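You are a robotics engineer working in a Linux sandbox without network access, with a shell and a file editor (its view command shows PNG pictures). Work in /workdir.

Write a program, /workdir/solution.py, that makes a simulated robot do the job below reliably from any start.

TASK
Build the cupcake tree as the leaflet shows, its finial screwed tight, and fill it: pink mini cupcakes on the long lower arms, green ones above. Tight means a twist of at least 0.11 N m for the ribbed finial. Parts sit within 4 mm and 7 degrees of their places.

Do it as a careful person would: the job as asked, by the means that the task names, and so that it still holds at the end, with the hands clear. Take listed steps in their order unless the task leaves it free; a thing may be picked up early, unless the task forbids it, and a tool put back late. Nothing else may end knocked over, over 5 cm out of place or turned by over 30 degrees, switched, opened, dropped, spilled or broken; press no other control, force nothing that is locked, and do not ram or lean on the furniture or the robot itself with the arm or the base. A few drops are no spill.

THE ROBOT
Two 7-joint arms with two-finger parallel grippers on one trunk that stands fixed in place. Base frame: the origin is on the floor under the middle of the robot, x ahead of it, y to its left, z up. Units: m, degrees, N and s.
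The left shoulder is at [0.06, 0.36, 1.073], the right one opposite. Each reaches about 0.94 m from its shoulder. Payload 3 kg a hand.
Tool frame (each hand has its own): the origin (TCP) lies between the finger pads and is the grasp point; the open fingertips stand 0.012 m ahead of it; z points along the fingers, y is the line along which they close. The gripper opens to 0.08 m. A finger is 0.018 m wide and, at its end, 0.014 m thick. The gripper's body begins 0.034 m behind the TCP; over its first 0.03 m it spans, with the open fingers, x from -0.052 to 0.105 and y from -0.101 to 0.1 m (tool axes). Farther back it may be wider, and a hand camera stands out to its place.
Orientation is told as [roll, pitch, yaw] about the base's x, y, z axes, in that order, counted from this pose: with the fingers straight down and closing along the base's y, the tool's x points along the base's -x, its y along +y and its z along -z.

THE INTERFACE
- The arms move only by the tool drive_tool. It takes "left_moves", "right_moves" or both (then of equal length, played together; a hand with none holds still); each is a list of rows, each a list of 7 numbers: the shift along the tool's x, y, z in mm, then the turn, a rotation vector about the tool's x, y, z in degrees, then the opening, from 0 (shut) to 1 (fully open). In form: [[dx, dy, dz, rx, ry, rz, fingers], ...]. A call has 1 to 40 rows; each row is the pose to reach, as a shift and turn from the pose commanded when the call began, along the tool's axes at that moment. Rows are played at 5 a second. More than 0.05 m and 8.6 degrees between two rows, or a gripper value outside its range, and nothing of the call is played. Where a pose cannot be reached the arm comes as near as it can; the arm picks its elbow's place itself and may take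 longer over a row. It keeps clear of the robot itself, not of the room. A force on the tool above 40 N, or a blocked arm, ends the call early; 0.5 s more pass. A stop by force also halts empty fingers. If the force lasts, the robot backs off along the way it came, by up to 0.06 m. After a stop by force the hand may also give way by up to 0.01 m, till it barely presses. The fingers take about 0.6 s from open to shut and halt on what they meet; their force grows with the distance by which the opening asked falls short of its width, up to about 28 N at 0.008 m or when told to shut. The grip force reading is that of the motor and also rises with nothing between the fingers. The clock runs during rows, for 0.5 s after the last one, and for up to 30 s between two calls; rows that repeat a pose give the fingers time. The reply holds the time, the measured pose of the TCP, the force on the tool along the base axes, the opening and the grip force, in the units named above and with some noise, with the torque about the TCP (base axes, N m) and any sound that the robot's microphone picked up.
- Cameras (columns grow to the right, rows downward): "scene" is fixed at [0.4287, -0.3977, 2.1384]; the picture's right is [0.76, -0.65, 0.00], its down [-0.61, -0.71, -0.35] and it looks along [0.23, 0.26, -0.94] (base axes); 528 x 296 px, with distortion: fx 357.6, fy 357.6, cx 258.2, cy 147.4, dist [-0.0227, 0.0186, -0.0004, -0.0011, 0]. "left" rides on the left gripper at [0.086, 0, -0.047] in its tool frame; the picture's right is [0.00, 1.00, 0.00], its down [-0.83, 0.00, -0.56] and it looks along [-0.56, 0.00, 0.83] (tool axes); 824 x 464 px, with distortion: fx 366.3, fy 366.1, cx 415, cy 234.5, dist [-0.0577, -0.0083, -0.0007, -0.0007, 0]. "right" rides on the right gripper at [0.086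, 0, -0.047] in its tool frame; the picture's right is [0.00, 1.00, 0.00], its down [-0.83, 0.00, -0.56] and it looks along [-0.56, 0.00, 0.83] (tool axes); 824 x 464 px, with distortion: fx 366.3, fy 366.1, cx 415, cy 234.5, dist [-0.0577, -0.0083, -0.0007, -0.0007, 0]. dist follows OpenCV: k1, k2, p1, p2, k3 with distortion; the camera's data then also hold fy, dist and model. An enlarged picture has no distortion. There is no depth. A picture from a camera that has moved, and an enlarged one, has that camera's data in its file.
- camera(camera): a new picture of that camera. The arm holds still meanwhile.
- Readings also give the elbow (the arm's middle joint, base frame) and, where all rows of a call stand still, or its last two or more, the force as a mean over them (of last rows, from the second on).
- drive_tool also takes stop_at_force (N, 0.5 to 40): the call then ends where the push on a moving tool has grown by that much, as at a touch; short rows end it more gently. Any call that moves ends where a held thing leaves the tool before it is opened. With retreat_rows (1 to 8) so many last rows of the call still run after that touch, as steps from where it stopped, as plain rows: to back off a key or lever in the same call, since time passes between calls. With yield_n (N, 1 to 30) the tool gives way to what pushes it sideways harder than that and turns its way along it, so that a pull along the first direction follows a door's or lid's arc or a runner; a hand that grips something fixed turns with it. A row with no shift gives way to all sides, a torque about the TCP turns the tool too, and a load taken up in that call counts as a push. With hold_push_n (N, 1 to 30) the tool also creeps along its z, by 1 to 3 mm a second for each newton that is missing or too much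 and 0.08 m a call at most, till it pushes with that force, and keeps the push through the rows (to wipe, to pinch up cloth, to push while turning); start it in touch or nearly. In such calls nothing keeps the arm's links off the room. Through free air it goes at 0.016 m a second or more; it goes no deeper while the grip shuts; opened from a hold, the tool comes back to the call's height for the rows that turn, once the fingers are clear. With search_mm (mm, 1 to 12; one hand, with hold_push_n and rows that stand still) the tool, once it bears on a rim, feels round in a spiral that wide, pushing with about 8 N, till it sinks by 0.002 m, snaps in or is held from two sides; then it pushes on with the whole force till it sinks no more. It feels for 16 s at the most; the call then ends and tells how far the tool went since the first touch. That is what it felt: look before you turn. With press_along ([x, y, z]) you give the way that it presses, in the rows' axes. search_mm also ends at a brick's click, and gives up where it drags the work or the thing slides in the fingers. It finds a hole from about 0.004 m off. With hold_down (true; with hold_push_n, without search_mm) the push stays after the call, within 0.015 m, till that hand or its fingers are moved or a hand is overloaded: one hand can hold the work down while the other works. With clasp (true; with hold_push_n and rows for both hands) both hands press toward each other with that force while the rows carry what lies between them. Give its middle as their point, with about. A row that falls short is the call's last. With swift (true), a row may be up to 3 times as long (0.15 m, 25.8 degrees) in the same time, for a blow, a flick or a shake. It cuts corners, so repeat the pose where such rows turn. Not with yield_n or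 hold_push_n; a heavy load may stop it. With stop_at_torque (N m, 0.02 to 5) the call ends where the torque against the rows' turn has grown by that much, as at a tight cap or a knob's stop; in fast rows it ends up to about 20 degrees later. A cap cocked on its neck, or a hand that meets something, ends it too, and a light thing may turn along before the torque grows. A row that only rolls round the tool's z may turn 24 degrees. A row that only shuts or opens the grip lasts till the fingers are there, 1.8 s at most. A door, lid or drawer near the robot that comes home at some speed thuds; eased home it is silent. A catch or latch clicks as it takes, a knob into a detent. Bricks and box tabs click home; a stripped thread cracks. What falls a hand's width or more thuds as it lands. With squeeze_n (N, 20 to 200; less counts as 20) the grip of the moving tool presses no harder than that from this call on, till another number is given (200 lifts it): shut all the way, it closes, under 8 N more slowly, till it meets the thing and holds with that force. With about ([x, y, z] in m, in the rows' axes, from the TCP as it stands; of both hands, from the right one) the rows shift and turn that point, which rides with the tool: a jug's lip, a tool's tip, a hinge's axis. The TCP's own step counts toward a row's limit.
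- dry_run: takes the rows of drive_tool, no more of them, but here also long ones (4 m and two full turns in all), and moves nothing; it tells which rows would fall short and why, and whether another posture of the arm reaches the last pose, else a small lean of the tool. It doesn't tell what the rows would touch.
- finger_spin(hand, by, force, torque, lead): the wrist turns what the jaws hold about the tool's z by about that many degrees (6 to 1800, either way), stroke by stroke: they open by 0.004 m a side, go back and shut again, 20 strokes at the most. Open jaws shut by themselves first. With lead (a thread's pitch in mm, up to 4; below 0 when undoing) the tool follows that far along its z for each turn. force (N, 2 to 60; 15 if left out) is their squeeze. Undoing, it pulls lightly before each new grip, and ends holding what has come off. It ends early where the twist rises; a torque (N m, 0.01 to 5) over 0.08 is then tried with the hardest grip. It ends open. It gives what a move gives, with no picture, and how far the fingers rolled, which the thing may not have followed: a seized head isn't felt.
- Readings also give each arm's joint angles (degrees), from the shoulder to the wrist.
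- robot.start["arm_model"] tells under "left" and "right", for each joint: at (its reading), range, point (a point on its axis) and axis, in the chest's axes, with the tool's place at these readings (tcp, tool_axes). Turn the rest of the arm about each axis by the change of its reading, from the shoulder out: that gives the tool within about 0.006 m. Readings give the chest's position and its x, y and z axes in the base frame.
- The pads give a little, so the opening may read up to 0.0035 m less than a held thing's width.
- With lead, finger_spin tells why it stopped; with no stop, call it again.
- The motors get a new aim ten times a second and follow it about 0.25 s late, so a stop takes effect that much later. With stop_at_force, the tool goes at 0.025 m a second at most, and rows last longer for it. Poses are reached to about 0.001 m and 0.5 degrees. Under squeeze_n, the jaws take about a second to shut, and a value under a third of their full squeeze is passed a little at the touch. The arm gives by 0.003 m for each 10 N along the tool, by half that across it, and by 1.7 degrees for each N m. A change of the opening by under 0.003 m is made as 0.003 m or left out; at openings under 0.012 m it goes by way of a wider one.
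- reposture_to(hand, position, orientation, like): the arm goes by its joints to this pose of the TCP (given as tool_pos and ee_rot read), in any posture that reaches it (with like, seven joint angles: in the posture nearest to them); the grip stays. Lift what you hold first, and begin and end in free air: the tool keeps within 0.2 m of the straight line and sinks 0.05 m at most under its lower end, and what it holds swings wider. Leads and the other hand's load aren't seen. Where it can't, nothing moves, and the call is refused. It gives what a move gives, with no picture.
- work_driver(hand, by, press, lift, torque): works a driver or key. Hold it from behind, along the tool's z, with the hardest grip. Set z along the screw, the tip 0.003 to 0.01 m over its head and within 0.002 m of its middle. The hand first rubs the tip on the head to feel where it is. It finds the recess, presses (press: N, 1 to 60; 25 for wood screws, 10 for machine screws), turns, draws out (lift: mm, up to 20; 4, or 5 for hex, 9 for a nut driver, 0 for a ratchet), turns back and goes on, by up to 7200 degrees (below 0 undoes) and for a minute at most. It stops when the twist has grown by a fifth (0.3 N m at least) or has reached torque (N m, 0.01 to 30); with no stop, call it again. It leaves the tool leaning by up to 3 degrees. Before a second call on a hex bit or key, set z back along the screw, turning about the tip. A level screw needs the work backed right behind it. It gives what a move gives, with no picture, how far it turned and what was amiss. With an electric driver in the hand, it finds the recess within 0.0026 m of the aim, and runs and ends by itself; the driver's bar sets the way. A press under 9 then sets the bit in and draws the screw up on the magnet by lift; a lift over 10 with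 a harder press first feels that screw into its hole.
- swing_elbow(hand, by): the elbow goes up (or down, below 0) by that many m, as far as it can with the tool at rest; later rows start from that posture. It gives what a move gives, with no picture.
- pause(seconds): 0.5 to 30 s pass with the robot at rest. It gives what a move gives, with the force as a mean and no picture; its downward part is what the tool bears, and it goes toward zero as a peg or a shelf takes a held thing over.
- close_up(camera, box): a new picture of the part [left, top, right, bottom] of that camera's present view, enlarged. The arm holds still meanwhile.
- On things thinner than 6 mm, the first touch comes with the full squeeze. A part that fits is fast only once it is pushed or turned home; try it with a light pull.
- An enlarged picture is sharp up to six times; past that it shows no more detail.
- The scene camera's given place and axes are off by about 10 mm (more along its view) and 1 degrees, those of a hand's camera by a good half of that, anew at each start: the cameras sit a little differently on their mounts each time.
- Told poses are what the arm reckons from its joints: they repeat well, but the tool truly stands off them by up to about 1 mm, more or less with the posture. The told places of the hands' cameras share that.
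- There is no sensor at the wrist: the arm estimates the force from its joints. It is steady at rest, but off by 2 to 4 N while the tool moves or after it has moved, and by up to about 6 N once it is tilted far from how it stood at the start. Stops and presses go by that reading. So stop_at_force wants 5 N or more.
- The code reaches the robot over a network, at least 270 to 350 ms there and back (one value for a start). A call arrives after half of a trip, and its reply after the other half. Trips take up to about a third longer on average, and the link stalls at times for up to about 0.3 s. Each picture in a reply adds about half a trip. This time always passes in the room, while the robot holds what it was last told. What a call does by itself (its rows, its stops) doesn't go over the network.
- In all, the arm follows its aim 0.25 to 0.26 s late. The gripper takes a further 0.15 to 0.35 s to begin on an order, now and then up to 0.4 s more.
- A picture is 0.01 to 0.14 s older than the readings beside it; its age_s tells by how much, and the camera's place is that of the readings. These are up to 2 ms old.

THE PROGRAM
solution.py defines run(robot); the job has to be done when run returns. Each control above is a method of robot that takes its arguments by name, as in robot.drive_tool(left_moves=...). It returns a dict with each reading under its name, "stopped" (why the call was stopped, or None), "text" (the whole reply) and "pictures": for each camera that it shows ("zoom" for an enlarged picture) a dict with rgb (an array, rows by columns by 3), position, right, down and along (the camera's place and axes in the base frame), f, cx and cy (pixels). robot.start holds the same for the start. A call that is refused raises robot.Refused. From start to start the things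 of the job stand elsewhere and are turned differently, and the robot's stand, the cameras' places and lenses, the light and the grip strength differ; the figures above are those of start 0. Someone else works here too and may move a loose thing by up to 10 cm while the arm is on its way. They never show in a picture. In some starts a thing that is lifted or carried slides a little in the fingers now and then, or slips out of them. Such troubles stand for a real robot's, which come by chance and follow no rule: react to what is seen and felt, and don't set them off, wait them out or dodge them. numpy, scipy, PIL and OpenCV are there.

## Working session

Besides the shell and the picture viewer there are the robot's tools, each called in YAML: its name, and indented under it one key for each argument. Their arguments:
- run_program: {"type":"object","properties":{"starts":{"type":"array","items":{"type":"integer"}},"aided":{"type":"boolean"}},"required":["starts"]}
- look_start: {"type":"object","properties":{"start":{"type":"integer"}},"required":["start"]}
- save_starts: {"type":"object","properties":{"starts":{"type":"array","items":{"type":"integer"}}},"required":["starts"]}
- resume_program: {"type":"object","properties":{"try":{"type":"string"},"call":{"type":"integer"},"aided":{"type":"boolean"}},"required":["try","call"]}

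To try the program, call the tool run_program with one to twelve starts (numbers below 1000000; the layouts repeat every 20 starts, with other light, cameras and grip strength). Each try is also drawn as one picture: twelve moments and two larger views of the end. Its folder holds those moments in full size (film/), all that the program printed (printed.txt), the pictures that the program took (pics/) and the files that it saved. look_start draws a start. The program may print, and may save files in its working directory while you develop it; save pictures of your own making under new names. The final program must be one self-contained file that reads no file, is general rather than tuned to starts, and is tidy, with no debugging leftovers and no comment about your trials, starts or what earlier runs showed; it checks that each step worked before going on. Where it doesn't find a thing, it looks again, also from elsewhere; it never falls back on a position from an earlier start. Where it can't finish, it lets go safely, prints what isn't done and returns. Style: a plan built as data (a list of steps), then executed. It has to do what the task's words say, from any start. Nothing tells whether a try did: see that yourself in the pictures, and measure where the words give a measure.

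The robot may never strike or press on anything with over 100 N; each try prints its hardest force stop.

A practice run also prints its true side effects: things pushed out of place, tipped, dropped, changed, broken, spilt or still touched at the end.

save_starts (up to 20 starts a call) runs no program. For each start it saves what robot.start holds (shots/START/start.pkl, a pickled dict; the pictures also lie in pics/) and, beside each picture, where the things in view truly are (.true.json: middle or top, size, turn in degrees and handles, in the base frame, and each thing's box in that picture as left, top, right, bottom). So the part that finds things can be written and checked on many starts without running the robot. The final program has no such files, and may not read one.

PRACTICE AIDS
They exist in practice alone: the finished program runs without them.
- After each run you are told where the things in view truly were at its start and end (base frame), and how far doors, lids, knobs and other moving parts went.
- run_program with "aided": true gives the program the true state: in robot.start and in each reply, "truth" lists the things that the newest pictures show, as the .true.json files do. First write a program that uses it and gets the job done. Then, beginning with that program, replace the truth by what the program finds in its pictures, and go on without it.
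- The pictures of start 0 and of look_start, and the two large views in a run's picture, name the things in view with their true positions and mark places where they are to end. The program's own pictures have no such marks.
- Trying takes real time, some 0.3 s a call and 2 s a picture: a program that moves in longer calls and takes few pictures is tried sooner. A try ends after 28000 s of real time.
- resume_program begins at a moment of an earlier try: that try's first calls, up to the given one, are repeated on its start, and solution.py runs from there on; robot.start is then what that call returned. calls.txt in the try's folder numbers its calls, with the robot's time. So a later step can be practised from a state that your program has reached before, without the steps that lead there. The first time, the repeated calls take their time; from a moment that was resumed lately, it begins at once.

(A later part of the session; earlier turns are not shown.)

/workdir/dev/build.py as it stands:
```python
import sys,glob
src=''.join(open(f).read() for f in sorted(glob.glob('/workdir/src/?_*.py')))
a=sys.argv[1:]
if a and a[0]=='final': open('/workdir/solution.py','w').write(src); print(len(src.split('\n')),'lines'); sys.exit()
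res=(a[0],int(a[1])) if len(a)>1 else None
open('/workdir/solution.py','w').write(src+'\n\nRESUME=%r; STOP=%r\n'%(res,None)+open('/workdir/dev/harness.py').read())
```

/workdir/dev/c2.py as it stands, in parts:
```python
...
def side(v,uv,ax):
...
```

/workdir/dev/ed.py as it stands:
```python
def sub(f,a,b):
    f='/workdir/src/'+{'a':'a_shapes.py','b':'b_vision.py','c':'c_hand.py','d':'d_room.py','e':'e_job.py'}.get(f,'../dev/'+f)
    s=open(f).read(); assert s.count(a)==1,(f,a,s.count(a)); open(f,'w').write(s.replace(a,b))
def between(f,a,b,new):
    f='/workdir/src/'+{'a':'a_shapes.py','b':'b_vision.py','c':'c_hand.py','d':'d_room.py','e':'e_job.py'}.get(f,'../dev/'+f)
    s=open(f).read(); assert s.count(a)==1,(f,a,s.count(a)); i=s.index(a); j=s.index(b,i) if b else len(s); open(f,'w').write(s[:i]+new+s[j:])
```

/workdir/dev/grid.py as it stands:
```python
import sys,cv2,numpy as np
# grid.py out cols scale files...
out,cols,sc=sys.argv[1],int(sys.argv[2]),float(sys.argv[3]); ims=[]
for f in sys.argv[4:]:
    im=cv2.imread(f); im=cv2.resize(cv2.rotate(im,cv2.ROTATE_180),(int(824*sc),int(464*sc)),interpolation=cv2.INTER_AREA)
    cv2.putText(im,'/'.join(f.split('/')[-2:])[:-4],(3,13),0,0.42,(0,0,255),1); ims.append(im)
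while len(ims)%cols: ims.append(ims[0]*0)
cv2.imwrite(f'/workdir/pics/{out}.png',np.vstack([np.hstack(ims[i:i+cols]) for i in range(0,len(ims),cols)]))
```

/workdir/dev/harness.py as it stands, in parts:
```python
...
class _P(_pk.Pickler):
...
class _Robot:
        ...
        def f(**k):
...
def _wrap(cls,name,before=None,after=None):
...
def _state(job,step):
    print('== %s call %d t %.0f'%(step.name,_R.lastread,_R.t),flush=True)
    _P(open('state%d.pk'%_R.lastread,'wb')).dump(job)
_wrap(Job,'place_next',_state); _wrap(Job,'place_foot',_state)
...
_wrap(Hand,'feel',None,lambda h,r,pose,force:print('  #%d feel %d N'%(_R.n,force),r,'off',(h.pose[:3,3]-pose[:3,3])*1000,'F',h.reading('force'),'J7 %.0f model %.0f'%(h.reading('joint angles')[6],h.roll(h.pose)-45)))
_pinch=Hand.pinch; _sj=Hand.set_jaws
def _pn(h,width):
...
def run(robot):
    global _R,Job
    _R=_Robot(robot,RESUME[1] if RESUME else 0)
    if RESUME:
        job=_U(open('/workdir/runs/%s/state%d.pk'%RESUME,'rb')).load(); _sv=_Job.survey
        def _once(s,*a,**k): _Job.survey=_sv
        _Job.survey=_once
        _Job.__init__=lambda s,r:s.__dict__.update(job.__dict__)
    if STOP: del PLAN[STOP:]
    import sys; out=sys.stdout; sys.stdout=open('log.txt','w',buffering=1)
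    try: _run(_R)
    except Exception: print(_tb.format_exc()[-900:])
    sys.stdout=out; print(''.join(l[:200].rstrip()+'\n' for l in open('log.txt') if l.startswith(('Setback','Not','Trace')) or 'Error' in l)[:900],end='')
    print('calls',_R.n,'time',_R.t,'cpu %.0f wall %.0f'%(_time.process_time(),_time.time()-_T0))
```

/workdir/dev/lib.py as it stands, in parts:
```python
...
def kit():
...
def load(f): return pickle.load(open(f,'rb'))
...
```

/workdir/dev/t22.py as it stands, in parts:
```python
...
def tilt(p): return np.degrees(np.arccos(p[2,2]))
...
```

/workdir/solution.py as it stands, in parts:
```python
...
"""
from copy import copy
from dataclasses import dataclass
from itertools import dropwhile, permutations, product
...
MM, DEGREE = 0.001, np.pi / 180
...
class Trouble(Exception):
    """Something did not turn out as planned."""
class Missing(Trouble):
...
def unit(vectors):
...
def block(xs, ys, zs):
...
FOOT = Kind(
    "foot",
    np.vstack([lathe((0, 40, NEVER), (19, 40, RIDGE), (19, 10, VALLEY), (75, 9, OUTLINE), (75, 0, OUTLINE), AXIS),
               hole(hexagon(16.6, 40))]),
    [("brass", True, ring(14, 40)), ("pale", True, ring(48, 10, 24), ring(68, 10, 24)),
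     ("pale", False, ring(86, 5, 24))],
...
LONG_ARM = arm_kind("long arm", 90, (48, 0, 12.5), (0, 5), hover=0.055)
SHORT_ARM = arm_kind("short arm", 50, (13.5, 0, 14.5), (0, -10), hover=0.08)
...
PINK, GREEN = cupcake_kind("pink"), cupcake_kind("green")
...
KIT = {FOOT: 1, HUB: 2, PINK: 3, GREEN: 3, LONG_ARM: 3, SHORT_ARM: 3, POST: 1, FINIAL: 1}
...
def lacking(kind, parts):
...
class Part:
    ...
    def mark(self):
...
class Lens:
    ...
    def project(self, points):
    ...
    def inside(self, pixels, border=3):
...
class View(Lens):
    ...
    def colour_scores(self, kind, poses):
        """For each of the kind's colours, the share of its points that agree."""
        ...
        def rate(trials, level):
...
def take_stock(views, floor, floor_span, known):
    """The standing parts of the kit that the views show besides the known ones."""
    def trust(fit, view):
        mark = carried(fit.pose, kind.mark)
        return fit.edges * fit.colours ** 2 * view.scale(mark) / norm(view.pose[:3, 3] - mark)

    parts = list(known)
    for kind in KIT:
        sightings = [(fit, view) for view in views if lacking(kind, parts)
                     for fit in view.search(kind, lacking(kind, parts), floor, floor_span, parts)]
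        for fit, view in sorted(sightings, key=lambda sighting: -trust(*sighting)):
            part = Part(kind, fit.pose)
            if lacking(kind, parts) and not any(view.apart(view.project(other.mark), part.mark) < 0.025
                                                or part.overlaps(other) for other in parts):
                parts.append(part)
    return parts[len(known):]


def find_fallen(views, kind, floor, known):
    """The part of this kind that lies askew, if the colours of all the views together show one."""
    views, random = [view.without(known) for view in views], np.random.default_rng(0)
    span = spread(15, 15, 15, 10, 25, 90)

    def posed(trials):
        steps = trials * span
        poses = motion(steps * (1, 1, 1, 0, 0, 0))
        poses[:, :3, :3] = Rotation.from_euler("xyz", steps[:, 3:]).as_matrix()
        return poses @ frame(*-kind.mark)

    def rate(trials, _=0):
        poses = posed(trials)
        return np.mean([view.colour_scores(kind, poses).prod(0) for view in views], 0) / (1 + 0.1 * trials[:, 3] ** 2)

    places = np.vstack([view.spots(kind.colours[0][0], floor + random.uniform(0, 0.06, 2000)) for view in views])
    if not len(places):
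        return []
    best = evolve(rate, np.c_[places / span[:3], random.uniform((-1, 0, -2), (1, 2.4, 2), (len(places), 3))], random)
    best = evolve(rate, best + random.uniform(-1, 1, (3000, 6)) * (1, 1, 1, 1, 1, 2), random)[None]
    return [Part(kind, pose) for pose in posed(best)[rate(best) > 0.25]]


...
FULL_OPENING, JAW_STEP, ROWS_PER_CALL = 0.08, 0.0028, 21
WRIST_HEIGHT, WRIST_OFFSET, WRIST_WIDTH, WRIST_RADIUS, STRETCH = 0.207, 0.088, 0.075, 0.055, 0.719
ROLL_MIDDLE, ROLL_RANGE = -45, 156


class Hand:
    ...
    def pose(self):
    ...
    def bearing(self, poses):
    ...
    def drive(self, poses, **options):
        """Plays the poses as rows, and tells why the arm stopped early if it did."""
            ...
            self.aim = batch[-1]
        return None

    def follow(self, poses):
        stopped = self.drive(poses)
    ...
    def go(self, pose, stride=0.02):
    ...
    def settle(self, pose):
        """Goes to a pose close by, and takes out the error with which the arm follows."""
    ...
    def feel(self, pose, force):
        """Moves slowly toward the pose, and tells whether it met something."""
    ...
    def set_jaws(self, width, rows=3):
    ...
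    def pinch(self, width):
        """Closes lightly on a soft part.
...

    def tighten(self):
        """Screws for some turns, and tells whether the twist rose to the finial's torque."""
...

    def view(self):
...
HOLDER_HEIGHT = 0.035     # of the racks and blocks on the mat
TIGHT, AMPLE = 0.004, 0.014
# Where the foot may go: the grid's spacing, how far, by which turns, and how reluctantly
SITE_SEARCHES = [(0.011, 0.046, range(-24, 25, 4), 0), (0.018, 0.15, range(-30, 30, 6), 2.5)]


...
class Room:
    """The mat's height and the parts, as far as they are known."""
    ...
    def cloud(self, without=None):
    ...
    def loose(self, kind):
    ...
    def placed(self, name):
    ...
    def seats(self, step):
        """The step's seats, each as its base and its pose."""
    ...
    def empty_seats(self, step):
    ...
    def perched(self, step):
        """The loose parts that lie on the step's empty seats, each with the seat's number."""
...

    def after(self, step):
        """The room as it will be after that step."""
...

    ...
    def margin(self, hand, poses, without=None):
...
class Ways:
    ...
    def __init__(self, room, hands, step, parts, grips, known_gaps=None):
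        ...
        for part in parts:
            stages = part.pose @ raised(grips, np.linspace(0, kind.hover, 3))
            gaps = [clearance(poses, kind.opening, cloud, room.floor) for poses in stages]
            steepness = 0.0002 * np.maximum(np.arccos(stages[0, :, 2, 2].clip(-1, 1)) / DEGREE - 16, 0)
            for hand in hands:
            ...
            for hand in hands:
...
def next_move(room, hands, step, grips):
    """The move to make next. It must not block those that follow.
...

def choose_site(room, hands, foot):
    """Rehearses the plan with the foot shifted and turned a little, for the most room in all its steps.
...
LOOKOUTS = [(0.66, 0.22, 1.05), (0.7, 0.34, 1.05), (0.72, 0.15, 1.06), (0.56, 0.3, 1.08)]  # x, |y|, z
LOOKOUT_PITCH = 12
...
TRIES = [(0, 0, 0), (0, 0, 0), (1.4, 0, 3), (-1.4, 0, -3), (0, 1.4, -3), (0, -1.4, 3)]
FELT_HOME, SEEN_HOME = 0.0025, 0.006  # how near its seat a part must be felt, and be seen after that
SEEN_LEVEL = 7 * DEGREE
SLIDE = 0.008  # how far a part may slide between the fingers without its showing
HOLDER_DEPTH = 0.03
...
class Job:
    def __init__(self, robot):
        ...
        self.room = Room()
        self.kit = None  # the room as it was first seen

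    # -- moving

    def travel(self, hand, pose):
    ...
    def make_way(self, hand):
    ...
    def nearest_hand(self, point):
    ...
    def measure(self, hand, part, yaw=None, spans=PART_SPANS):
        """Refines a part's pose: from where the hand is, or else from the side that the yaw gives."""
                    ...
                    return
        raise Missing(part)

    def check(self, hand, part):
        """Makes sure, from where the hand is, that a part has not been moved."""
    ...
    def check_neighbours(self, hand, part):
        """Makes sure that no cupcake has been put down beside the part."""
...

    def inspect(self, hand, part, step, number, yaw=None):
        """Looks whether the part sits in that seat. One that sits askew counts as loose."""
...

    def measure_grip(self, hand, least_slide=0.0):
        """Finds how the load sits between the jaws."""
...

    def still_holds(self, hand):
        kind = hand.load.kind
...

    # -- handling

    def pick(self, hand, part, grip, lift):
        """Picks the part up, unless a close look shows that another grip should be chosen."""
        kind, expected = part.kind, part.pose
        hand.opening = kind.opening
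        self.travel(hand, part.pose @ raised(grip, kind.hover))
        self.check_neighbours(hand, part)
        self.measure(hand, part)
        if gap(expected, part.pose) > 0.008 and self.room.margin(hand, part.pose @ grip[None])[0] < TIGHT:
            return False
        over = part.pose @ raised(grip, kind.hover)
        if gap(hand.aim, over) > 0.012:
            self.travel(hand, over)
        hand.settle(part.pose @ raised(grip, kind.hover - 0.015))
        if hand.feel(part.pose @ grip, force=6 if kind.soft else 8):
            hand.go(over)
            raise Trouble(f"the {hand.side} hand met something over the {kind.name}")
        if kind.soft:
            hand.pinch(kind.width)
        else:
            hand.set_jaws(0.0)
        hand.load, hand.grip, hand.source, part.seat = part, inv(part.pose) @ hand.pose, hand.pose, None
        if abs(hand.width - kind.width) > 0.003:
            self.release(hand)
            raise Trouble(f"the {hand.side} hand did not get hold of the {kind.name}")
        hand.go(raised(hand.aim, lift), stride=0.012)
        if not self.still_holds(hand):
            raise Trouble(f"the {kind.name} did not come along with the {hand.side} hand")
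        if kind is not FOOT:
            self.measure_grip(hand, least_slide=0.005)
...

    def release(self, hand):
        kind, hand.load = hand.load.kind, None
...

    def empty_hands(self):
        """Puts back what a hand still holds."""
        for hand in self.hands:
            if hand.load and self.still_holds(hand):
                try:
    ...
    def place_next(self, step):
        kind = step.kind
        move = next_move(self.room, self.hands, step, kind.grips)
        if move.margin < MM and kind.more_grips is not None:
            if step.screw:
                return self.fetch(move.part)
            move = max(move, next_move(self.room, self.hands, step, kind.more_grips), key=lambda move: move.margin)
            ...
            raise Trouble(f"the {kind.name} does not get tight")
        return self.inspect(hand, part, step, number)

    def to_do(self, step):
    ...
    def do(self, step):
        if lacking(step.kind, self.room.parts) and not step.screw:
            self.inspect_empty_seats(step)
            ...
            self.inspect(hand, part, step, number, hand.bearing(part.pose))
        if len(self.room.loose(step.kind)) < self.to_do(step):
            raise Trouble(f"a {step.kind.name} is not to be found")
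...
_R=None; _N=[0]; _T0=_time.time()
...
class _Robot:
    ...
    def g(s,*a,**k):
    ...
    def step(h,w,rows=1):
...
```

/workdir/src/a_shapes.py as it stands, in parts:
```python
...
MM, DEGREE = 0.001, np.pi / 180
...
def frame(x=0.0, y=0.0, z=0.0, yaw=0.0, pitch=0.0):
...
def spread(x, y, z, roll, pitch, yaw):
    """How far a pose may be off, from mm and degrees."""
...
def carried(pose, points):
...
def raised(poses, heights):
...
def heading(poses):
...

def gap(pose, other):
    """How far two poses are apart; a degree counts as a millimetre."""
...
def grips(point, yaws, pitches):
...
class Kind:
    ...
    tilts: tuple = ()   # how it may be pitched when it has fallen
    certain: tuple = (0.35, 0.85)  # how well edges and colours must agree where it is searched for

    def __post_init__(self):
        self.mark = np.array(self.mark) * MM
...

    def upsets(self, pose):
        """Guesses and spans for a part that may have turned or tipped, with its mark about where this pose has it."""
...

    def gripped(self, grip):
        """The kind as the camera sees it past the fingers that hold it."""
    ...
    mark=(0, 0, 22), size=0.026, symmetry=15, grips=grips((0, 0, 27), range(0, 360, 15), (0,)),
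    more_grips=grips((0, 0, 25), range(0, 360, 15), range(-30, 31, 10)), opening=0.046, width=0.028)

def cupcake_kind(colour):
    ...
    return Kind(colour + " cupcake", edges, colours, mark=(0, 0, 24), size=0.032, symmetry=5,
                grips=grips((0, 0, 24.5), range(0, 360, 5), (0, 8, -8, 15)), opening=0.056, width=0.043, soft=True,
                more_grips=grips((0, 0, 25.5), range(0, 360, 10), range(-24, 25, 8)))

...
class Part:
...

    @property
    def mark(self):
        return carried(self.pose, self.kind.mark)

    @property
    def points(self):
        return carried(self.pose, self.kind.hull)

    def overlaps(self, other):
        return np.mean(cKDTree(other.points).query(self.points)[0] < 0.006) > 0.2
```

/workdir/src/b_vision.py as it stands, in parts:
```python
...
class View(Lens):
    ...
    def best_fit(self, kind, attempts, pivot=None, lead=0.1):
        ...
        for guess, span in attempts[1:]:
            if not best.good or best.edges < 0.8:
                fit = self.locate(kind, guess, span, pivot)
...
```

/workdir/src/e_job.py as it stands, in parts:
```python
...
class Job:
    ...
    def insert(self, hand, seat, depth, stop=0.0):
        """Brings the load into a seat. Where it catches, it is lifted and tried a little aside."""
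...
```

```bash
cd /workdir; cp -r src old/src_028; cat > /tmp/e1.py <<'EOF'
import sys; sys.path.insert(0,'/workdir/dev')
from ed import *
# shapes
sub('a','''def gap(pose, other):''','''def tilt(poses):
    return np.arccos(np.clip(poses[..., 2, 2], -1, 1)) / DEGREE


def gap(pose, other):''')
sub('a','''    certain: tuple = (0.35, 0.85)  # how well edges and colours must agree where it is searched for
''','''    certain: tuple = (0.35, 0.85)  # how well edges and colours must agree where it is searched for
    clear: float = 0.8  # how well its edges agree when no other pose need be tried
''')
between('a','    def upsets(self, pose):','    def gripped(self, grip):','''    @property
    def rolls(self):
        return self.symmetry < 30

    def upsets(self, pose):
        """Guesses and spans for a part that may have turned or tipped, with its colour where this pose has it."""
        if not self.tilts:
            return [(pose, spread(7, 7, 1, 0.3, 0.3, self.symmetry / 2))]
        core, height = self.colours[0][2].mean(0), carried(pose, self.mark)[2]
        guesses = [frame(*carried(pose, core), heading(pose) + turn, pitch) @ frame(*-core)
                   for pitch in self.tilts for turn in (range(0, 360, 30) if self.rolls and pitch else [0])]
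        return [(raised(guess, height - carried(guess, self.mark)[2]), spread(8, 9, 12, 14, 10, 8))
                for guess in guesses]

''')
sub('a','''range(-30, 31, 10)), opening=0.046, width=0.028)''','''range(-30, 31, 10)), opening=0.046, width=0.028,
    tilts=(0, 88), clear=0.5)''')
sub('a','''opening=0.056, width=0.043, soft=True,
                more_grips=grips((0, 0, 25.5), range(0, 360, 10), range(-24, 25, 8)))''','''opening=0.056, width=0.0427, soft=True,
                more_grips=grips((0, 0, 25.5), range(0, 360, 10), range(-24, 25, 8)), tilts=(0, 74),
                certain=(0.42, 0.85), clear=0.62)''')
sub('a','''    def overlaps(self, other):''','''    @property
    def lies(self):
        """Whether it has rolled onto its side."""
        return self.kind.rolls and tilt(self.pose) > 40

    def overlaps(self, other):''')
# vision
sub('b','best.edges < 0.8:','best.edges < kind.clear:')
EOF
python3 /tmp/e1.py; cat dev/t15.py; cat dev/drop.py; cat dev/t23.py; ls runs | tail -30
```

```text
from t14 import *
for run in sys.argv[1:]:
    D=[load(f) for f in sorted(glob.glob('../runs/%s/*look.pkl'%run))]; P=truth_parts(D)
    V=[View(d['pic'],d['fix'],d['white']) for d in D]; fl=D[0]['floor']
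    if 0: print(run,'confirmed by view:',[(p.kind.name[:3],t['tilt'],''.join(str(i) for i,v in enumerate(V[:4]) if v.shows(p))) for p,t in P])
    for p,t in P:
        if p.kind.tilts and t['tilt']>8:
            known=[q for q,_ in P if q is not p]; t0=time.time()
            f=find_fallen(V,p.kind,fl,known)
            print(run,p.kind.name,t['tilt'],t['yaw'],'true %.2f'%np.mean([w.colour_scores(p.kind,p.pose).prod() for w in V]),'%.0fs'%(time.time()-t0),[((f.mark-p.mark)*1000,Rotation.from_matrix(f.pose[:3,:3]).as_euler('ZYX',True)) for f in f])
    for k in(LONG_ARM,SHORT_ARM): print('none missing',len(find_fallen(V,k,fl,[q for q,_ in P])))
# fault injection: every part is let go during its first lift
_H=float(_os.environ.get('H',0))
def run(robot):
    global _R
    _R=_Robot(robot); import sys; out=sys.stdout; sys.stdout=open('log.txt','w',buffering=1)
    try:
        job=Job(_R); job.prepare(); job.survey(); g=np.random.default_rng(int(robot.start['pictures']['left']['rgb'].sum()))
        for kind in(LONG_ARM,SHORT_ARM,PINK,GREEN,FINIAL,HUB,POST):
            for part in job.room.loose(kind):
                hand=job.hands[0] if part.mark[1]>0.08 else job.hands[1]; job.make_way(hand); hand.opening=kind.opening
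                m=np.min([job.room.margin(hand,raised(part.pose@kind.grips,h))-1e-4*abs(kind.grips[:,2,0])*57 for h in(0,kind.hover)],axis=0)
                grip=kind.grips[np.argmax(np.minimum(m,.012)-1e-5*abs(hand.roll(part.pose@kind.grips)))]
                try: job.pick(hand,part,grip,0.002)
                except Trouble as t: print('Setback',t); hand.load=None; hand.set_jaws(kind.opening); hand.go(raised(hand.aim,kind.hover)); continue
                k=int(g.integers(1,4)); o=[hand.opening/.08]*k+[(kind.width+.006)/.08]*(6-k)
                v=(TOOL[:3,:3]@hand.aim[:3,:3].T@UP)*11
                hand.readings=_R.drive_tool(**{hand.side+'_moves':[[*(v*(i+1)).tolist(),0,0,0,o[i]] for i in range(6)]}); hand.aim=hand.pose; hand.load=None; hand.opening=kind.width+.006
                hand.set_jaws(kind.opening); hand.go(raised(hand.aim,.03)); hand.view()
                T=[t for t in _R.truth if TRUE[kind.name][0] in t['name']]; c=carried(part.pose,np.array(TRUE[kind.name][1]))
                if T:
                    t=min(T,key=lambda t:norm(c-t['centre'])); print('Not',kind.name[:5],k,((t['centre']-c)*1000).round().astype(int),t['tilt'],'#%d'%_R.n)
        for x,y,z in LOOKOUTS:
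            for hand in sorted(job.hands,key=lambda hand:hand.sign*hand.aim[1,3]):
                hand.opening=FULL_OPENING; job.travel(hand,frame(x,y*hand.sign,z,pitch=LOOKOUT_PITCH)); hand.view()
                _pk.dump(dict(pic=_R.pic,fix=hand.fix,white=hand.white,truth=_R.truth,floor=job.room.floor),open('%03d_look.pkl'%_R.n,'wb'))
    except Exception: print(_tb.format_exc()[-900:])
    sys.stdout=out; print(' | '.join(l[:200].rstrip().replace('Not ','') for l in open('log.txt') if l.startswith(('Setback','Not','Trace')) or 'Error' in l)[:900])
from t22 import *
import os
E={k:[] for k in (PINK,GREEN,FINIAL)}
for run in sorted(glob.glob('../runs/02[047]_start*')):
    fs=sorted(glob.glob(run+'/pics/00[2-4]_right.png'))
    if not fs: continue
    v=view(fs[0])
    for k in E:
        T=[p for p in kit() if p.kind is k]; fits=v.search(k,len(T),.75,.01)
        for p in T:
            m=[f for f in fits if norm(carried(f.pose,k.mark)-p.mark)<.02]
            E[k].append(max([f.edges for f in m],default=0))
for k,e in E.items(): print(k.name,len(e),np.sort(e)[:12].round(2),np.median(e))
for n in ('395','419','473','480'):
    v=view('../runs/027_start28/pics/%s_right.png'%n); print(n,[('%.2f %.2f'%f[1:],(f.pose[:2,3]*1000).round()) for f in v.search(PINK,1,.75,.001) if f.pose[1,3]<-.28])
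020_start15
020_start16
020_start17
020_start18
020_start19
020_start20
020_start21
020_start22
021_start1
021_start2
021_start3
021_start4
022_start17
022_start18
023_start17
024_start17
024_start18
024_start3
024_start5
024_start7
024_start9
025_start17
026_start17
027_start23
027_start24
027_start25
027_start26
027_start27
027_start28
028_start17
```

```bash
cd /workdir; cat > dev/exp3.py <<'EOF'

def _run(robot):
    job=Job(robot); L,R=job.hands; g=np.random.default_rng(SEED)
    for h in job.hands: h.source=None
    def cakes():
        robot.camera(camera='scene'); return [t for t in robot.truth if 'mini' in t['name']]
    for part in job.room.loose(PINK)+job.room.loose(GREEN):
        before=cakes(); job.make_way(R); R.opening=.056
        gr=part.kind.grips; m=np.min([job.room.margin(R,raised(part.pose@gr,h),part) for h in(0,.055)],axis=0)
        grip=gr[np.argmax(np.minimum(m,.012)+g.uniform(0,.001,len(m)))]
        try: job.pick(R,part,grip,.055)
        except Trouble as t: print('Setback',t); R.load=None; R.set_jaws(.056); continue
        h=g.choice([0,.04,.09,.14]); R.go(raised(R.aim,h+.001)); v=unit(np.array([g.uniform(-.5,1),1,0]))*g.choice([0.005,.02,.03])
        if part.mark[1]<-.4: v[0]=-abs(v[0])
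        R.opening=.056; R.load=None; R.drive([frame(*v*k)@R.aim for k in (1,2,3)]); txt=[l for l in R.readings['text'].split('\n') if not l.startswith(('left','right','chest','time_s','truth'))]
        R.readings=robot.pause(seconds=3); job.room.parts.remove(part); job.travel(R,R.home)
        new=[t for t in cakes() if not any(norm(np.subtract(t['centre'],o['centre']))<.002 for o in before)]
        print('Not h',h,'v',norm(v).round(3),'from',part.mark.round(3),[(t['name'][:5],t['centre'],t['tilt']) for t in new])
    for x,y,z in LOOKOUTS:
        for hand in sorted(job.hands,key=lambda hand:hand.sign*hand.aim[1,3]):
            hand.opening=FULL_OPENING; job.travel(hand,frame(x,y*hand.sign,z,pitch=LOOKOUT_PITCH)); hand.view()
            _pk.dump(dict(pic=_R.pic,fix=hand.fix,white=hand.white,truth=_R.truth,floor=job.room.floor),open('%03d_look.pkl'%_R.n,'wb'))
EOF
python3 dev/build.py 024_start17 342; (echo "SEED=1"; cat dev/exp3.py) >> solution.py
```

```text
(no output)
```

resume_program:
  try: "024_start17"
  call: 342
  aided: true

```text
start 17: the program ran to its end; ended at 939 s after 70 calls; force stops 0; side effects: none; picture: runs/029_start17/film.png
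truly, at the start (base frame, m): cupcake tree foot middle [0.795, -0.05, 0.77], turned -60.0 degrees; six-sided post middle [0.855, -0.21, 0.858], turned -90.0 degrees; arm hub middle [0.655, -0.19, 0.79], turned -90.0 degrees; long cup arm middle [0.71, 0.322, 0.778], turned 0.0 degrees; pink mini cupcake middle [0.655, -0.272, 0.774], turned -90.0 degrees; long cup arm middle [0.71, 0.214, 0.778], turned 0.0 degrees; pink mini cupcake middle [0.655, -0.347, 0.774], turned -90.0 degrees; long cup arm middle [0.71, 0.106, 0.778], turned 0.0 degrees; pink mini cupcake middle [0.655, -0.422, 0.774], turned -90.0 degrees; arm hub middle [0.743, -0.19, 0.79], turned -90.0 degrees; short cup arm middle [0.69, 0.268, 0.778], turned 0.0 degrees; green mini cupcake middle [0.73, -0.272, 0.774], turned -90.0 degrees; short cup arm middle [0.69, 0.16, 0.778], turned 0.0 degrees; green mini cupcake middle [0.73, -0.347, 0.774], turned -90.0 degrees; short cup arm middle [0.69, 0.052, 0.778], turned 0.0 degrees; green mini cupcake middle [0.73, -0.422, 0.774], turned -90.0 degrees
truly, at the end (base frame, m): cupcake tree foot middle [0.751, -0.05, 0.77], turned -45.0 degrees; six-sided post middle [0.751, -0.05, 0.866], turned -106.0 degrees; arm hub middle [0.751, -0.05, 0.836], turned -47.0 degrees; long cup arm middle [0.677, -0.068, 0.873], turned -166.0 degrees; pink mini cupcake middle [0.828, -0.131, 0.91], turned -82.0 degrees; long cup arm middle [0.772, 0.023, 0.873], turned 73.0 degrees; pink mini cupcake middle [0.666, -0.329, 0.774], turned -90.0 degrees; long cup arm middle [0.803, -0.105, 0.873], turned -47.0 degrees; pink mini cupcake middle [0.642, -0.077, 0.911], turned -64.0 degrees; arm hub middle [0.751, -0.05, 0.916], turned -106.0 degrees; short cup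 arm middle [0.712, -0.01, 0.954], turned 134.0 degrees; green mini cupcake middle [0.752, -0.239, 0.774], turned -90.0 degrees; short cup arm middle [0.735, -0.104, 0.954], turned -106.0 degrees; green mini cupcake middle [0.73, -0.347, 0.774], turned -90.0 degrees; short cup arm middle [0.805, -0.037, 0.954], turned 14.0 degrees; green mini cupcake middle [0.702, -0.513, 0.762], turned -61.0 degrees
Not h 0.0 v 0.03 from [ 0.65 -0.35  0.77] [('pink ', [0.666, -0.329, 0.774], 0)]
Not h 0.09 v 0.03 from [ 0.73 -0.42  0.77] [('green', [0.702, -0.513, 0.762], 74)]
Setback a pink cupcake has been moved
Not h 0.04 v 0.03 from [ 0.73 -0.27  0.77] [('green', [0.752, -0.239, 0.774], 0)]
calls 412 time 938.5 cpu 7 wall 169
```

```bash
cd /workdir; ls runs/029_start17/ runs/029_start17/pics | tr '\n' ' '; cd dev; python3 grid.py g1 2 0.8 $(ls ../runs/029_start17/pics/*_right.png | tail -4)
```

```text
runs/029_start17/: 346_pink.jpg 346_pink.pkl 353_pink.jpg 353_pink.pkl 362_green.jpg 362_green.pkl 371_green.jpg 371_green.pkl 384_green.jpg 384_green.pkl 391_green.jpg 391_green.pkl 398_look.pkl 400_look.pkl 402_look.pkl 404_look.pkl 406_look.pkl 408_look.pkl 410_look.pkl 412_look.pkl calls.txt film film.png log.txt pics printed.txt solution.py  runs/029_start17/pics: 390_scene.json 390_scene.png 392_right.json 392_right.png 393_zoom.json 393_zoom.png 399_right.json 399_right.png 400_zoom.json 400_zoom.png 405_scene.json 405_scene.png 406_scene.json 406_scene.png 408_right.json 408_right.png 409_zoom.json 409_zoom.png 417_right.json 417_right.png 418_zoom.json 418_zoom.png 423_scene.json 423_scene.png 424_scene.json 424_scene.png 426_right.json 426_right.png 428_scene.json 428_scene.png 430_right.json 430_right.png 431_zoom.json 431_zoom.png 437_right.json 437_right.png 438_zoom.json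 438_zoom.png 443_scene.json 443_scene.png 445_left.json 445_left.png 447_right.json 447_right.png 449_left.json 449_left.png 451_right.json 451_right.png 453_left.json 453_left.png 455_right.json 455_right.png 457_left.json 457_left.png 459_right.json 459_right.png 
```

View /workdir/pics/g1.png

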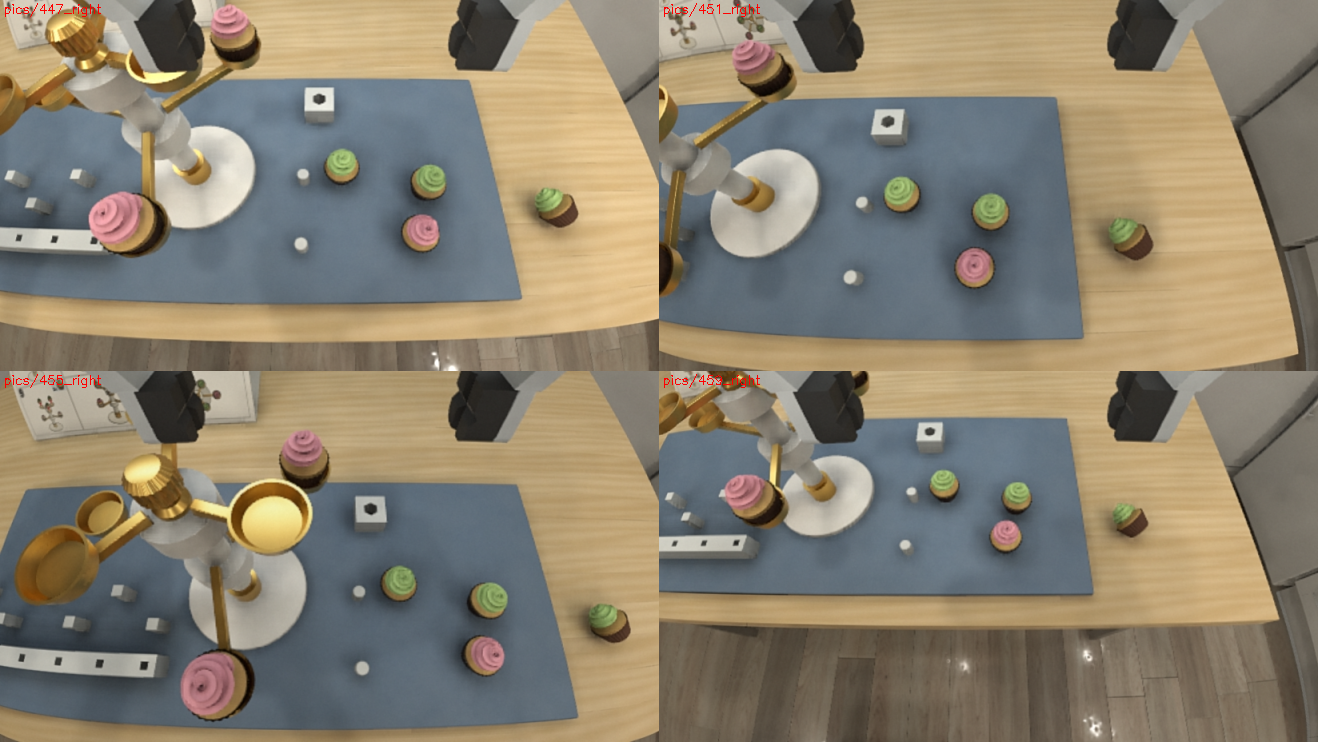

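```bash
cd /workdir; cat > /tmp/e2.py <<'EOF'
import sys; sys.path.insert(0,'/workdir/dev')
from ed import *
sub('a','from copy import copy\n','from contextlib import suppress\nfrom copy import copy\n')
sub('b','''        return np.mean([view.colour_scores(kind, poses).prod(0) for view in views], 0) / (1 + 0.1 * trials[:, 3] ** 2)
''','''        return np.mean([view.colour_scores(kind, poses).prod(0) * view.inside(view.project(carried(poses, kind.mark)))
                        for view in views], 0) / (1 + 0.1 * trials[:, 3] ** 2)
''')
sub('b','rate(best) > 0.25]','rate(best) > 0.15]')
sub('c','''    def tighten(self):''','''    def holds_load(self):
        if not self.load.kind.soft:
            return self.width > self.load.kind.width / 2
        return np.mean([self.robot.pause(seconds=0.5)[f"{self.side}_gripper_force"] for _ in range(6)]) > LIGHT_SQUEEZE

    def tighten(self):''')
sub('c','''ROLL_MIDDLE, ROLL_RANGE = -45, 156
''','''ROLL_MIDDLE, ROLL_RANGE = -45, 156
LIGHT_SQUEEZE = 0.25  # between the grip force of empty jaws and that of a pinch
''')
sub('d','''    def after(self, step):''','''    def note_seated(self, step):
        """Counts the parts that were last seen in their seats as placed. One that sits askew stays loose."""
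        for part, number in self.perched(step):
            off = part.pose - self.seats(step)[number][1]
            if norm(carried(off, step.kind.mark)) < SEEN_HOME and norm(off[:3, 2]) < SEEN_LEVEL:
                part.seat = step.name, number

    def after(self, step):''')
sub('d','''TIGHT, AMPLE = 0.004, 0.014
''','''TIGHT, AMPLE = 0.004, 0.014
SEEN_HOME, SEEN_LEVEL = 0.006, 7 * DEGREE  # how near its seat a part must be seen
SELF_RIGHTING = 18        # the tilt from which a round part drops onto its base
''')
sub('d','''            stages = part.pose @ raised(grips, np.linspace(0, kind.hover, 3))
''','''            stages = raised(part.pose @ grips, np.linspace(0, kind.hover, 3))
''')
sub('d','''np.maximum(np.arccos(stages[0, :, 2, 2].clip(-1, 1)) / DEGREE - 16, 0)''','''np.maximum(tilt(stages[0]) - 16, 0)''')
sub('d','''def choose_site(room, hands, foot):''','''def plan_righting(room, kit, hands, part):
    """The hand, the grip and the free site on the mat for standing up a round part that lies on its side.

    The hand leans one way to take the part and the other way to put it down. To lean so far it needs the
    room over the bare mat, so the rack counts as the arms that it held.
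    """
    kind = part.kind
    low = Room(room.floor - HOLDER_HEIGHT + 0.005, room.parts + kit.loose(LONG_ARM) + kit.loose(SHORT_ARM))
    low.holders = room.holders
    marks = np.array([other.mark[:2] for other in kit.parts])
    spots = block(*(np.arange(first, last, 0.025) for first, last in zip(marks.min(0), marks.max(0))), [room.floor])
    spots = spots[cKDTree(low.cloud(part)[:, :2]).query(spots[:, :2])[0] > 0.048]
    spots = spots[np.argsort(norm(spots - part.mark, axis=1))[:24]]
    tipped = frame(pitch=SELF_RIGHTING)
    tipped = raised(tipped, MM - carried(tipped, kind.hull)[:, 2].min())

    def ease(hand, poses, steep):
        margins = np.min([low.margin(hand, raised(poses, height), part) for height in (0, kind.hover)], axis=0)
        return np.minimum(margins, AMPLE) - 0.0003 * np.maximum(tilt(poses) - steep, 0)

    options = []
    for hand, turn, lean in product(hands, (0, 180), range(25, 51, 5)):
        hand.opening = kind.opening
        grip = frame(*kind.mark, pitch=-lean - SELF_RIGHTING) @ frame(z=0.004, yaw=turn)
        taking, = ease(hand, part.pose @ grip[None], steep=25)
        if taking > 0 and len(spots):
            sites = np.array([frame(*spot, hand.bearing(frame(*spot)) + aside) @ tipped
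                              for aside in (0, 30, -30, 60, -60) for spot in spots])
            scores = np.minimum(taking, ease(hand, sites @ grip, steep=40)) - 1e-5 * np.arange(len(sites))
            options.append((scores.max(), hand, grip, sites[scores.argmax()]))
    if max((score for score, *_ in options), default=-1) < -0.002:
        raise Trouble(f"no hand has room to stand up the {kind.name}")
    return max(options, key=lambda option: option[0])[1:]


def choose_site(room, hands, foot):''')
# job
sub('e','''FELT_HOME, SEEN_HOME = 0.0025, 0.006  # how near its seat a part must be felt, and be seen after that
SEEN_LEVEL = 7 * DEGREE
SLIDE = 0.008  # how far''','''FELT_HOME = 0.0025  # how near its seat a part must be felt
SLIDE = 0.008       # how far''')
sub('e','''        self.kit = None  # the room as it was first seen
''','''        self.kit = None  # the room as it was first seen
        self.views = []  # of the last survey
''')
sub('e','''        for kind in KIT:
            if self.kit and kind.tilts and lacking(kind, found):
                found += find_fallen(views, kind, self.room.floor, found)
        self.room.parts = found
''','''        self.room.parts, self.views = found, views
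''')
sub('e','''                    return
        raise Missing(part)
''','''                    return
        if not part.seat:
            self.room.parts.remove(part)
        raise Missing(part)
''')
between('e','    def inspect(self, hand, part, step, number, yaw=None):','    def measure_grip(','''    def confirm(self, part):
        """Takes a close look at a loose part that may be there, and counts it in if it is."""
        hand = self.nearest_hand(part.mark)
        self.room.parts = [other for other in self.room.parts if other is not part] + [part]
        with suppress(Missing):
            self.measure(hand, part, hand.bearing(part.pose))

    def look_for(self, step):
        """Looks for parts that have got astray: on the step's empty seats, then lying on the table."""
        kind, room = step.kind, self.room
        if not step.screw:
            for part, _ in room.perched(step):
                self.confirm(part)
            for number in set(room.empty_seats(step)) - {number for _, number in room.perched(step)}:
                if lacking(kind, room.parts):
                    self.confirm(Part(kind, room.seats(step)[number][1]))
            room.note_seated(step)
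        if kind.tilts and lacking(kind, room.parts):
            for part in find_fallen(self.views, kind, room.floor, room.parts):
                self.confirm(part)

''')
between('e','    def still_holds(self, hand):','    # -- handling','')
between('e','    def pick(self, hand, part, grip, lift):','    def release(self, hand):','''    def pick(self, hand, part, grip, lift):
        """Picks the part up, unless a close look shows that another grip should be chosen."""
        kind, expected = part.kind, part.pose
        hand.opening = kind.opening
        self.travel(hand, raised(part.pose @ grip, kind.hover))
        self.measure(hand, part)
        self.check_neighbours(hand, part)
        if gap(expected, part.pose) > 0.008 and self.room.margin(hand, part.pose @ grip[None])[0] < TIGHT:
            return False
        over = raised(part.pose @ grip, kind.hover)
        if gap(hand.aim, over) > 0.012:
            self.travel(hand, over)
        hand.settle(raised(over, -0.015))
        if hand.feel(part.pose @ grip, force=6 if kind.soft else 8):
            hand.go(over)
            raise Trouble(f"the {hand.side} hand met something over the {kind.name}")
        if kind.soft:
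            hand.pinch(kind.width)
        else:
            hand.set_jaws(0.0)
        hand.load, hand.grip, hand.source, part.seat = part, inv(part.pose) @ hand.pose, hand.pose, None
        if abs(hand.width - kind.width) > 0.003:
            self.release(hand)
            raise Trouble(f"the {hand.side} hand did not get hold of the {kind.name}")
        hand.go(raised(hand.aim, lift), stride=0.012)
        return True

''')
sub('e','''    def empty_hands(self):''','''    def stand_up(self, part):
        hand, grip, site = plan_righting(self.room, self.kit, self.hands, part)
        self.make_way(hand)
        if self.pick(hand, part, grip, part.kind.hover):
            self.travel(hand, raised(site @ hand.grip, part.kind.hover))
            hand.feel(site @ hand.grip, force=6)
            part.pose = frame(*site[:2, 3], self.room.floor)
            self.release(hand)
            self.measure(hand, part, hand.bearing(site))

    def empty_hands(self):''')
sub('e','if hand.load and self.still_holds(hand):','if hand.load and hand.holds_load():')
sub('e','''        kind = step.kind
        move = next_move(''','''        kind = step.kind
        for part in self.room.loose(kind):
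            if part.lies:
                return self.stand_up(part)
        move = next_move(''')
sub('e','''            return None
        if base.kind is FOOT:''','''            return None
        self.measure_grip(hand, least_slide=0.005)
        if base.kind is FOOT:''')
sub('e','''        return self.inspect(hand, part, step, number)
''','''        self.measure(hand, part)
        return self.room.note_seated(step)
''')
between('e','        if lacking(step.kind, self.room.parts) and not step.screw:','        if len(self.room.loose(step.kind)) <','''        if self.to_do(step):
            self.look_for(step)
''')
EOF
python3 /tmp/e2.py; python3 dev/build.py final; awk 'length>120' solution.py; python3 - <<'EOF'
import pickle
s=pickle.load(open('/workdir/shots/0/start.pkl','rb'))
print([ (j['range']) for j in s['arm_model']['right']['joints']] if 'joints' in s['arm_model']['right'] else s['arm_model']['right'])
EOF
cat dev/t8.py
```

```text
1486 lines
{'at': [6.6, -21.53, 7.4, 137.06, 3.03, 64.42, 12.16], 'range': [[-164.0, 164.0], [-99.0, 99.0], [-164.0, 164.0], [6.0, 174.0], [-164.0, 164.0], [-33.0, 179.0], [-209.0, 119.0]], 'point': [[0.06, -0.36, 0.0], [0.06, -0.36, 0.0], [-0.0552, -0.3733, 0.294], [0.0192, -0.354, 0.324], [0.3915, -0.2692, 0.2319], [0.3915, -0.2692, 0.2319], [0.4773, -0.2506, 0.1248]], 'axis': [[0.0, 0.0, 1.0], [-0.115, 0.9934, 0.0], [-0.3646, -0.0422, 0.9302], [-0.2331, 0.9713, -0.0473], [0.881, 0.1903, -0.4331], [-0.211, 0.9775, 0.0003], [-0.0015, 0.0, -1.0]], 'slides': [False, False, False, False, False, False, False], 'tcp': [0.4772, -0.2506, 0.0248], 'tool_axes': [[-1.0, -0.0003, 0.0015], [-0.0003, 1.0, 0.0], [-0.0015, 0.0, -1.0]]}
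from lib import *
class R: start=load('../shots/0/start.pkl')
class U(pickle.Unpickler):
    def persistent_load(s,p): return {k.name:k for k in KIT}[p[1]] if p[0]=='kind' else R if p[0]=='robot' else globals()[p[1]]
def state(run,n): return U(open('/workdir/runs/%s/state%d.pk'%(run,n),'rb')).load()
if __name__=='__main__':
  for run,n in(('020_start19',107),('020_start19',149),('020_start13',104)):
    j=state(run,n); step=PLAN[3]; m=next_move(j.room,j.hands,step); h=m.hand; seat=j.room.seats(step)[m.seat][1]
    print(m.margin,h.side,m.part.pose[:3,3],seat[:3,3],heading(seat))
    h.load=m.part; h.grip=m.grip; h.aim=raised(m.part.pose@m.grip,.055); h.opening=0
    end=seat@frame(z=.036)@m.grip; cloud=j.room.cloud(h.load)
    print(h.roll(h.aim),h.roll(end),h.stretch_left(end),h.wrist_gap(end[None],cloud),clearance(end[None],0,cloud,.75))
    for H in(0,.03,.09):
      c=[h.aim,*(h.drawn_in(raised(p,end[2,3]+H-p[2,3])) for p in(h.aim,end)),end]
      P=np.array([p for l in zip(c,c[1:]) for p in h.glide(*l,.015)])
      print(H,h.reach(P).min(),h.wrist_gap(P,cloud).min(),clearance(P,0,cloud,.75).min(),cKDTree(cloud).query(carried(P@inv(h.grip),h.load.kind.hull))[0].min(1)[-12:]*1000)
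```

```bash
cd /workdir; python3 - <<'EOF'
import sys; sys.path.insert(0,'/workdir/dev')
from ed import *
sub('harness.py',"""    _P(open('state%d.pk'%_R.lastread,'wb')).dump(job)""","""    v,job.views=job.views,[]; _P(open('state%d.pk'%_R.lastread,'wb')).dump(job); job.views=v""")
sub('harness.py',"""_sv=_Job.survey
""","""_sv=_Job.survey; job.views=[]
""")
sub('harness.py',"""_pinch=Hand.pinch;""","""_wrap(Hand,'holds_load',None,lambda h,r:print('  #%d holds_load'%_R.n,r))
_wrap(Job,'stand_up',lambda j,p:print('Note stand_up #%d'%_R.n,p.kind.name,(p.mark*1000).round(),'tilt %.0f heading %.0f'%(tilt(p.pose),heading(p.pose))),lambda j,r,p:print('Note stood #%d'%_R.n,(p.mark*1000).round(),'tilt %.0f'%tilt(p.pose)))
_ff=find_fallen
def find_fallen(*a):
    r=_ff(*a); print('  find_fallen',[((p.mark*1000).round(),tilt(p.pose).round()) for p in r]); return r
_pinch=Hand.pinch;""")
sub('harness.py',"[:900],end='')","[:1400],end='')")
EOF
cat > dev/inject.py <<'EOF'

_g=np.random.default_rng(SEED); _follow=Hand.follow; _busy=[0]
def _f(h,poses):
    name=h.load.kind.name.split()[-1] if h.load else None
    import inspect; stack=[f.function for f in inspect.stack()]
    if DROPS.get(name,0)>0 and len(poses)>7 and 'carry' in stack and 'empty_hands' not in stack and getattr(h.load,'dropped',0)<1:
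        DROPS[name]-=1; h.load.dropped=1; k=int(len(poses)*_g.uniform(*WHEN)); w=h.opening
        h.drive(poses[:max(k,1)]); h.opening=h.load.kind.width+.008; h.drive(poses[k:k+4] or poses[-1:]); h.set_jaws(w if w==0 else .0435)
        print('Note dropped #%d'%_R.n,name,(h.aim[:3,3]*1000).round()); raise Trouble('injected drop')
    _follow(h,poses)
Hand.follow=_f
EOF
cat > dev/inj.sh <<'EOF'
#!/bin/bash
# inj.sh "config" [RUN CALL]
cd /workdir; python3 dev/build.py $2 $3; (echo "$1"; cat dev/inject.py) >> solution.py
EOF
chmod +x dev/inj.sh; dev/inj.sh "SEED=1; DROPS={'cupcake':4}; WHEN=(0.25,0.7)" 024_start17 342
```

```text
(no output)
```

resume_program:
  try: "024_start17"
  call: 342
  aided: true

```text
start 17: the program ran to its end; ended at 1123 s after 142 calls; force stops 0; side effects: pink mini cupcake on the floor; picture: runs/030_start17/film.png
truly, at the start (base frame, m): cupcake tree foot middle [0.795, -0.05, 0.77], turned -60.0 degrees; six-sided post middle [0.855, -0.21, 0.858], turned -90.0 degrees; arm hub middle [0.655, -0.19, 0.79], turned -90.0 degrees; long cup arm middle [0.71, 0.322, 0.778], turned 0.0 degrees; pink mini cupcake middle [0.655, -0.272, 0.774], turned -90.0 degrees; long cup arm middle [0.71, 0.214, 0.778], turned 0.0 degrees; pink mini cupcake middle [0.655, -0.347, 0.774], turned -90.0 degrees; long cup arm middle [0.71, 0.106, 0.778], turned 0.0 degrees; pink mini cupcake middle [0.655, -0.422, 0.774], turned -90.0 degrees; arm hub middle [0.743, -0.19, 0.79], turned -90.0 degrees; short cup arm middle [0.69, 0.268, 0.778], turned 0.0 degrees; green mini cupcake middle [0.73, -0.272, 0.774], turned -90.0 degrees; short cup arm middle [0.69, 0.16, 0.778], turned 0.0 degrees; green mini cupcake middle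 [0.73, -0.347, 0.774], turned -90.0 degrees; short cup arm middle [0.69, 0.052, 0.778], turned 0.0 degrees; green mini cupcake middle [0.73, -0.422, 0.774], turned -90.0 degrees
truly, at the end (base frame, m): cupcake tree foot middle [0.751, -0.05, 0.77], turned -45.0 degrees; six-sided post middle [0.751, -0.05, 0.866], turned -106.0 degrees; arm hub middle [0.751, -0.05, 0.836], turned -47.0 degrees; long cup arm middle [0.677, -0.068, 0.873], turned -167.0 degrees; pink mini cupcake middle [0.828, -0.131, 0.91], turned -82.0 degrees; long cup arm middle [0.772, 0.023, 0.873], turned 73.0 degrees; pink mini cupcake middle [0.655, -0.347, 0.774], turned -90.0 degrees; long cup arm middle [0.803, -0.105, 0.873], turned -47.0 degrees; pink mini cupcake middle [0.374, -0.173, 0.022], turned 119.0 degrees; arm hub middle [0.751, -0.05, 0.916], turned -106.0 degrees; short cup arm middle [0.712, -0.01, 0.954], turned 134.0 degrees; green mini cupcake middle [0.73, -0.272, 0.774], turned -90.0 degrees; short cup arm middle [0.735, -0.104, 0.954], turned -106.0 degrees; green mini cupcake middle [0.73, -0.347, 0.774], turned -90.0 degrees; short cup arm middle [0.805, -0.037, 0.954], turned 13.0 degrees; green mini cupcake middle [0.73, -0.422, 0.774], turned -90.0 degrees
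Note dropped #359 cupcake [ 761.   37. 1025.]
Setback: injected drop
Setback: a pink cupcake is not to be found
Setback: a pink cupcake is not to be found
Setback: a pink cupcake is not to be found
Setback: a pink cupcake is not to be found
Not done: pink cupcakes, green cupcakes
calls 484 time 1123.1 cpu 60 wall 443
```

```bash
cd /workdir; python3 - <<'EOF'
import sys; sys.path.insert(0,'/workdir/dev')
from ed import *
sub('inject.py',"and 'empty_hands' not in stack","and 'empty_hands' not in stack and h.load.pose[2,3]<.8")
EOF
dev/inj.sh "SEED=2; DROPS={'cupcake':4}; WHEN=(0.15,0.55)" 024_start17 342
```

```text
(no output)
```

resume_program:
  try: "024_start17"
  call: 342
  aided: true

```text
start 17: the program ran to its end; ended at 1216 s after 221 calls; force stops 0; side effects: none; picture: runs/031_start17/film.png
truly, at the start (base frame, m): cupcake tree foot middle [0.795, -0.05, 0.77], turned -60.0 degrees; six-sided post middle [0.855, -0.21, 0.858], turned -90.0 degrees; arm hub middle [0.655, -0.19, 0.79], turned -90.0 degrees; long cup arm middle [0.71, 0.322, 0.778], turned 0.0 degrees; pink mini cupcake middle [0.655, -0.272, 0.774], turned -90.0 degrees; long cup arm middle [0.71, 0.214, 0.778], turned 0.0 degrees; pink mini cupcake middle [0.655, -0.347, 0.774], turned -90.0 degrees; long cup arm middle [0.71, 0.106, 0.778], turned 0.0 degrees; pink mini cupcake middle [0.655, -0.422, 0.774], turned -90.0 degrees; arm hub middle [0.743, -0.19, 0.79], turned -90.0 degrees; short cup arm middle [0.69, 0.268, 0.778], turned 0.0 degrees; green mini cupcake middle [0.73, -0.272, 0.774], turned -90.0 degrees; short cup arm middle [0.69, 0.16, 0.778], turned 0.0 degrees; green mini cupcake middle [0.73, -0.347, 0.774], turned -90.0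 degrees; short cup arm middle [0.69, 0.052, 0.778], turned 0.0 degrees; green mini cupcake middle [0.73, -0.422, 0.774], turned -90.0 degrees
truly, at the end (base frame, m): cupcake tree foot middle [0.751, -0.05, 0.77], turned -45.0 degrees; six-sided post middle [0.751, -0.05, 0.866], turned -106.0 degrees; arm hub middle [0.751, -0.05, 0.836], turned -47.0 degrees; long cup arm middle [0.677, -0.068, 0.873], turned -167.0 degrees; pink mini cupcake middle [0.828, -0.131, 0.91], turned -82.0 degrees; long cup arm middle [0.772, 0.023, 0.873], turned 73.0 degrees; pink mini cupcake middle [0.642, -0.076, 0.911], turned -67.0 degrees; long cup arm middle [0.803, -0.105, 0.873], turned -47.0 degrees; pink mini cupcake middle [0.781, 0.057, 0.911], turned -165.0 degrees; arm hub middle [0.751, -0.05, 0.916], turned -106.0 degrees; short cup arm middle [0.712, -0.01, 0.954], turned 134.0 degrees; green mini cupcake middle [0.702, 0.002, 0.991], turned -69.0 degrees; short cup arm middle [0.735, -0.104, 0.954], turned -106.0 degrees; green mini cupcake middle [0.73, -0.12, 0.991], turned -73.0 degrees; short cup arm middle [0.805, -0.037, 0.954], turned 13.0 degrees; green mini cupcake middle [0.821, -0.033, 0.991], turned -67.0 degrees
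Note dropped #378 cupcake [ 650. -246.  962.]
Setback: injected drop
Note dropped #428 cupcake [ 746. -357. 1043.]
Setback: injected drop
Note dropped #480 cupcake [ 714. -156. 1042.]
Setback: injected drop
Note dropped #509 cupcake [ 730. -271. 1043.]
Setback: injected drop
calls 563 time 1215.4 cpu 29 wall 632
```

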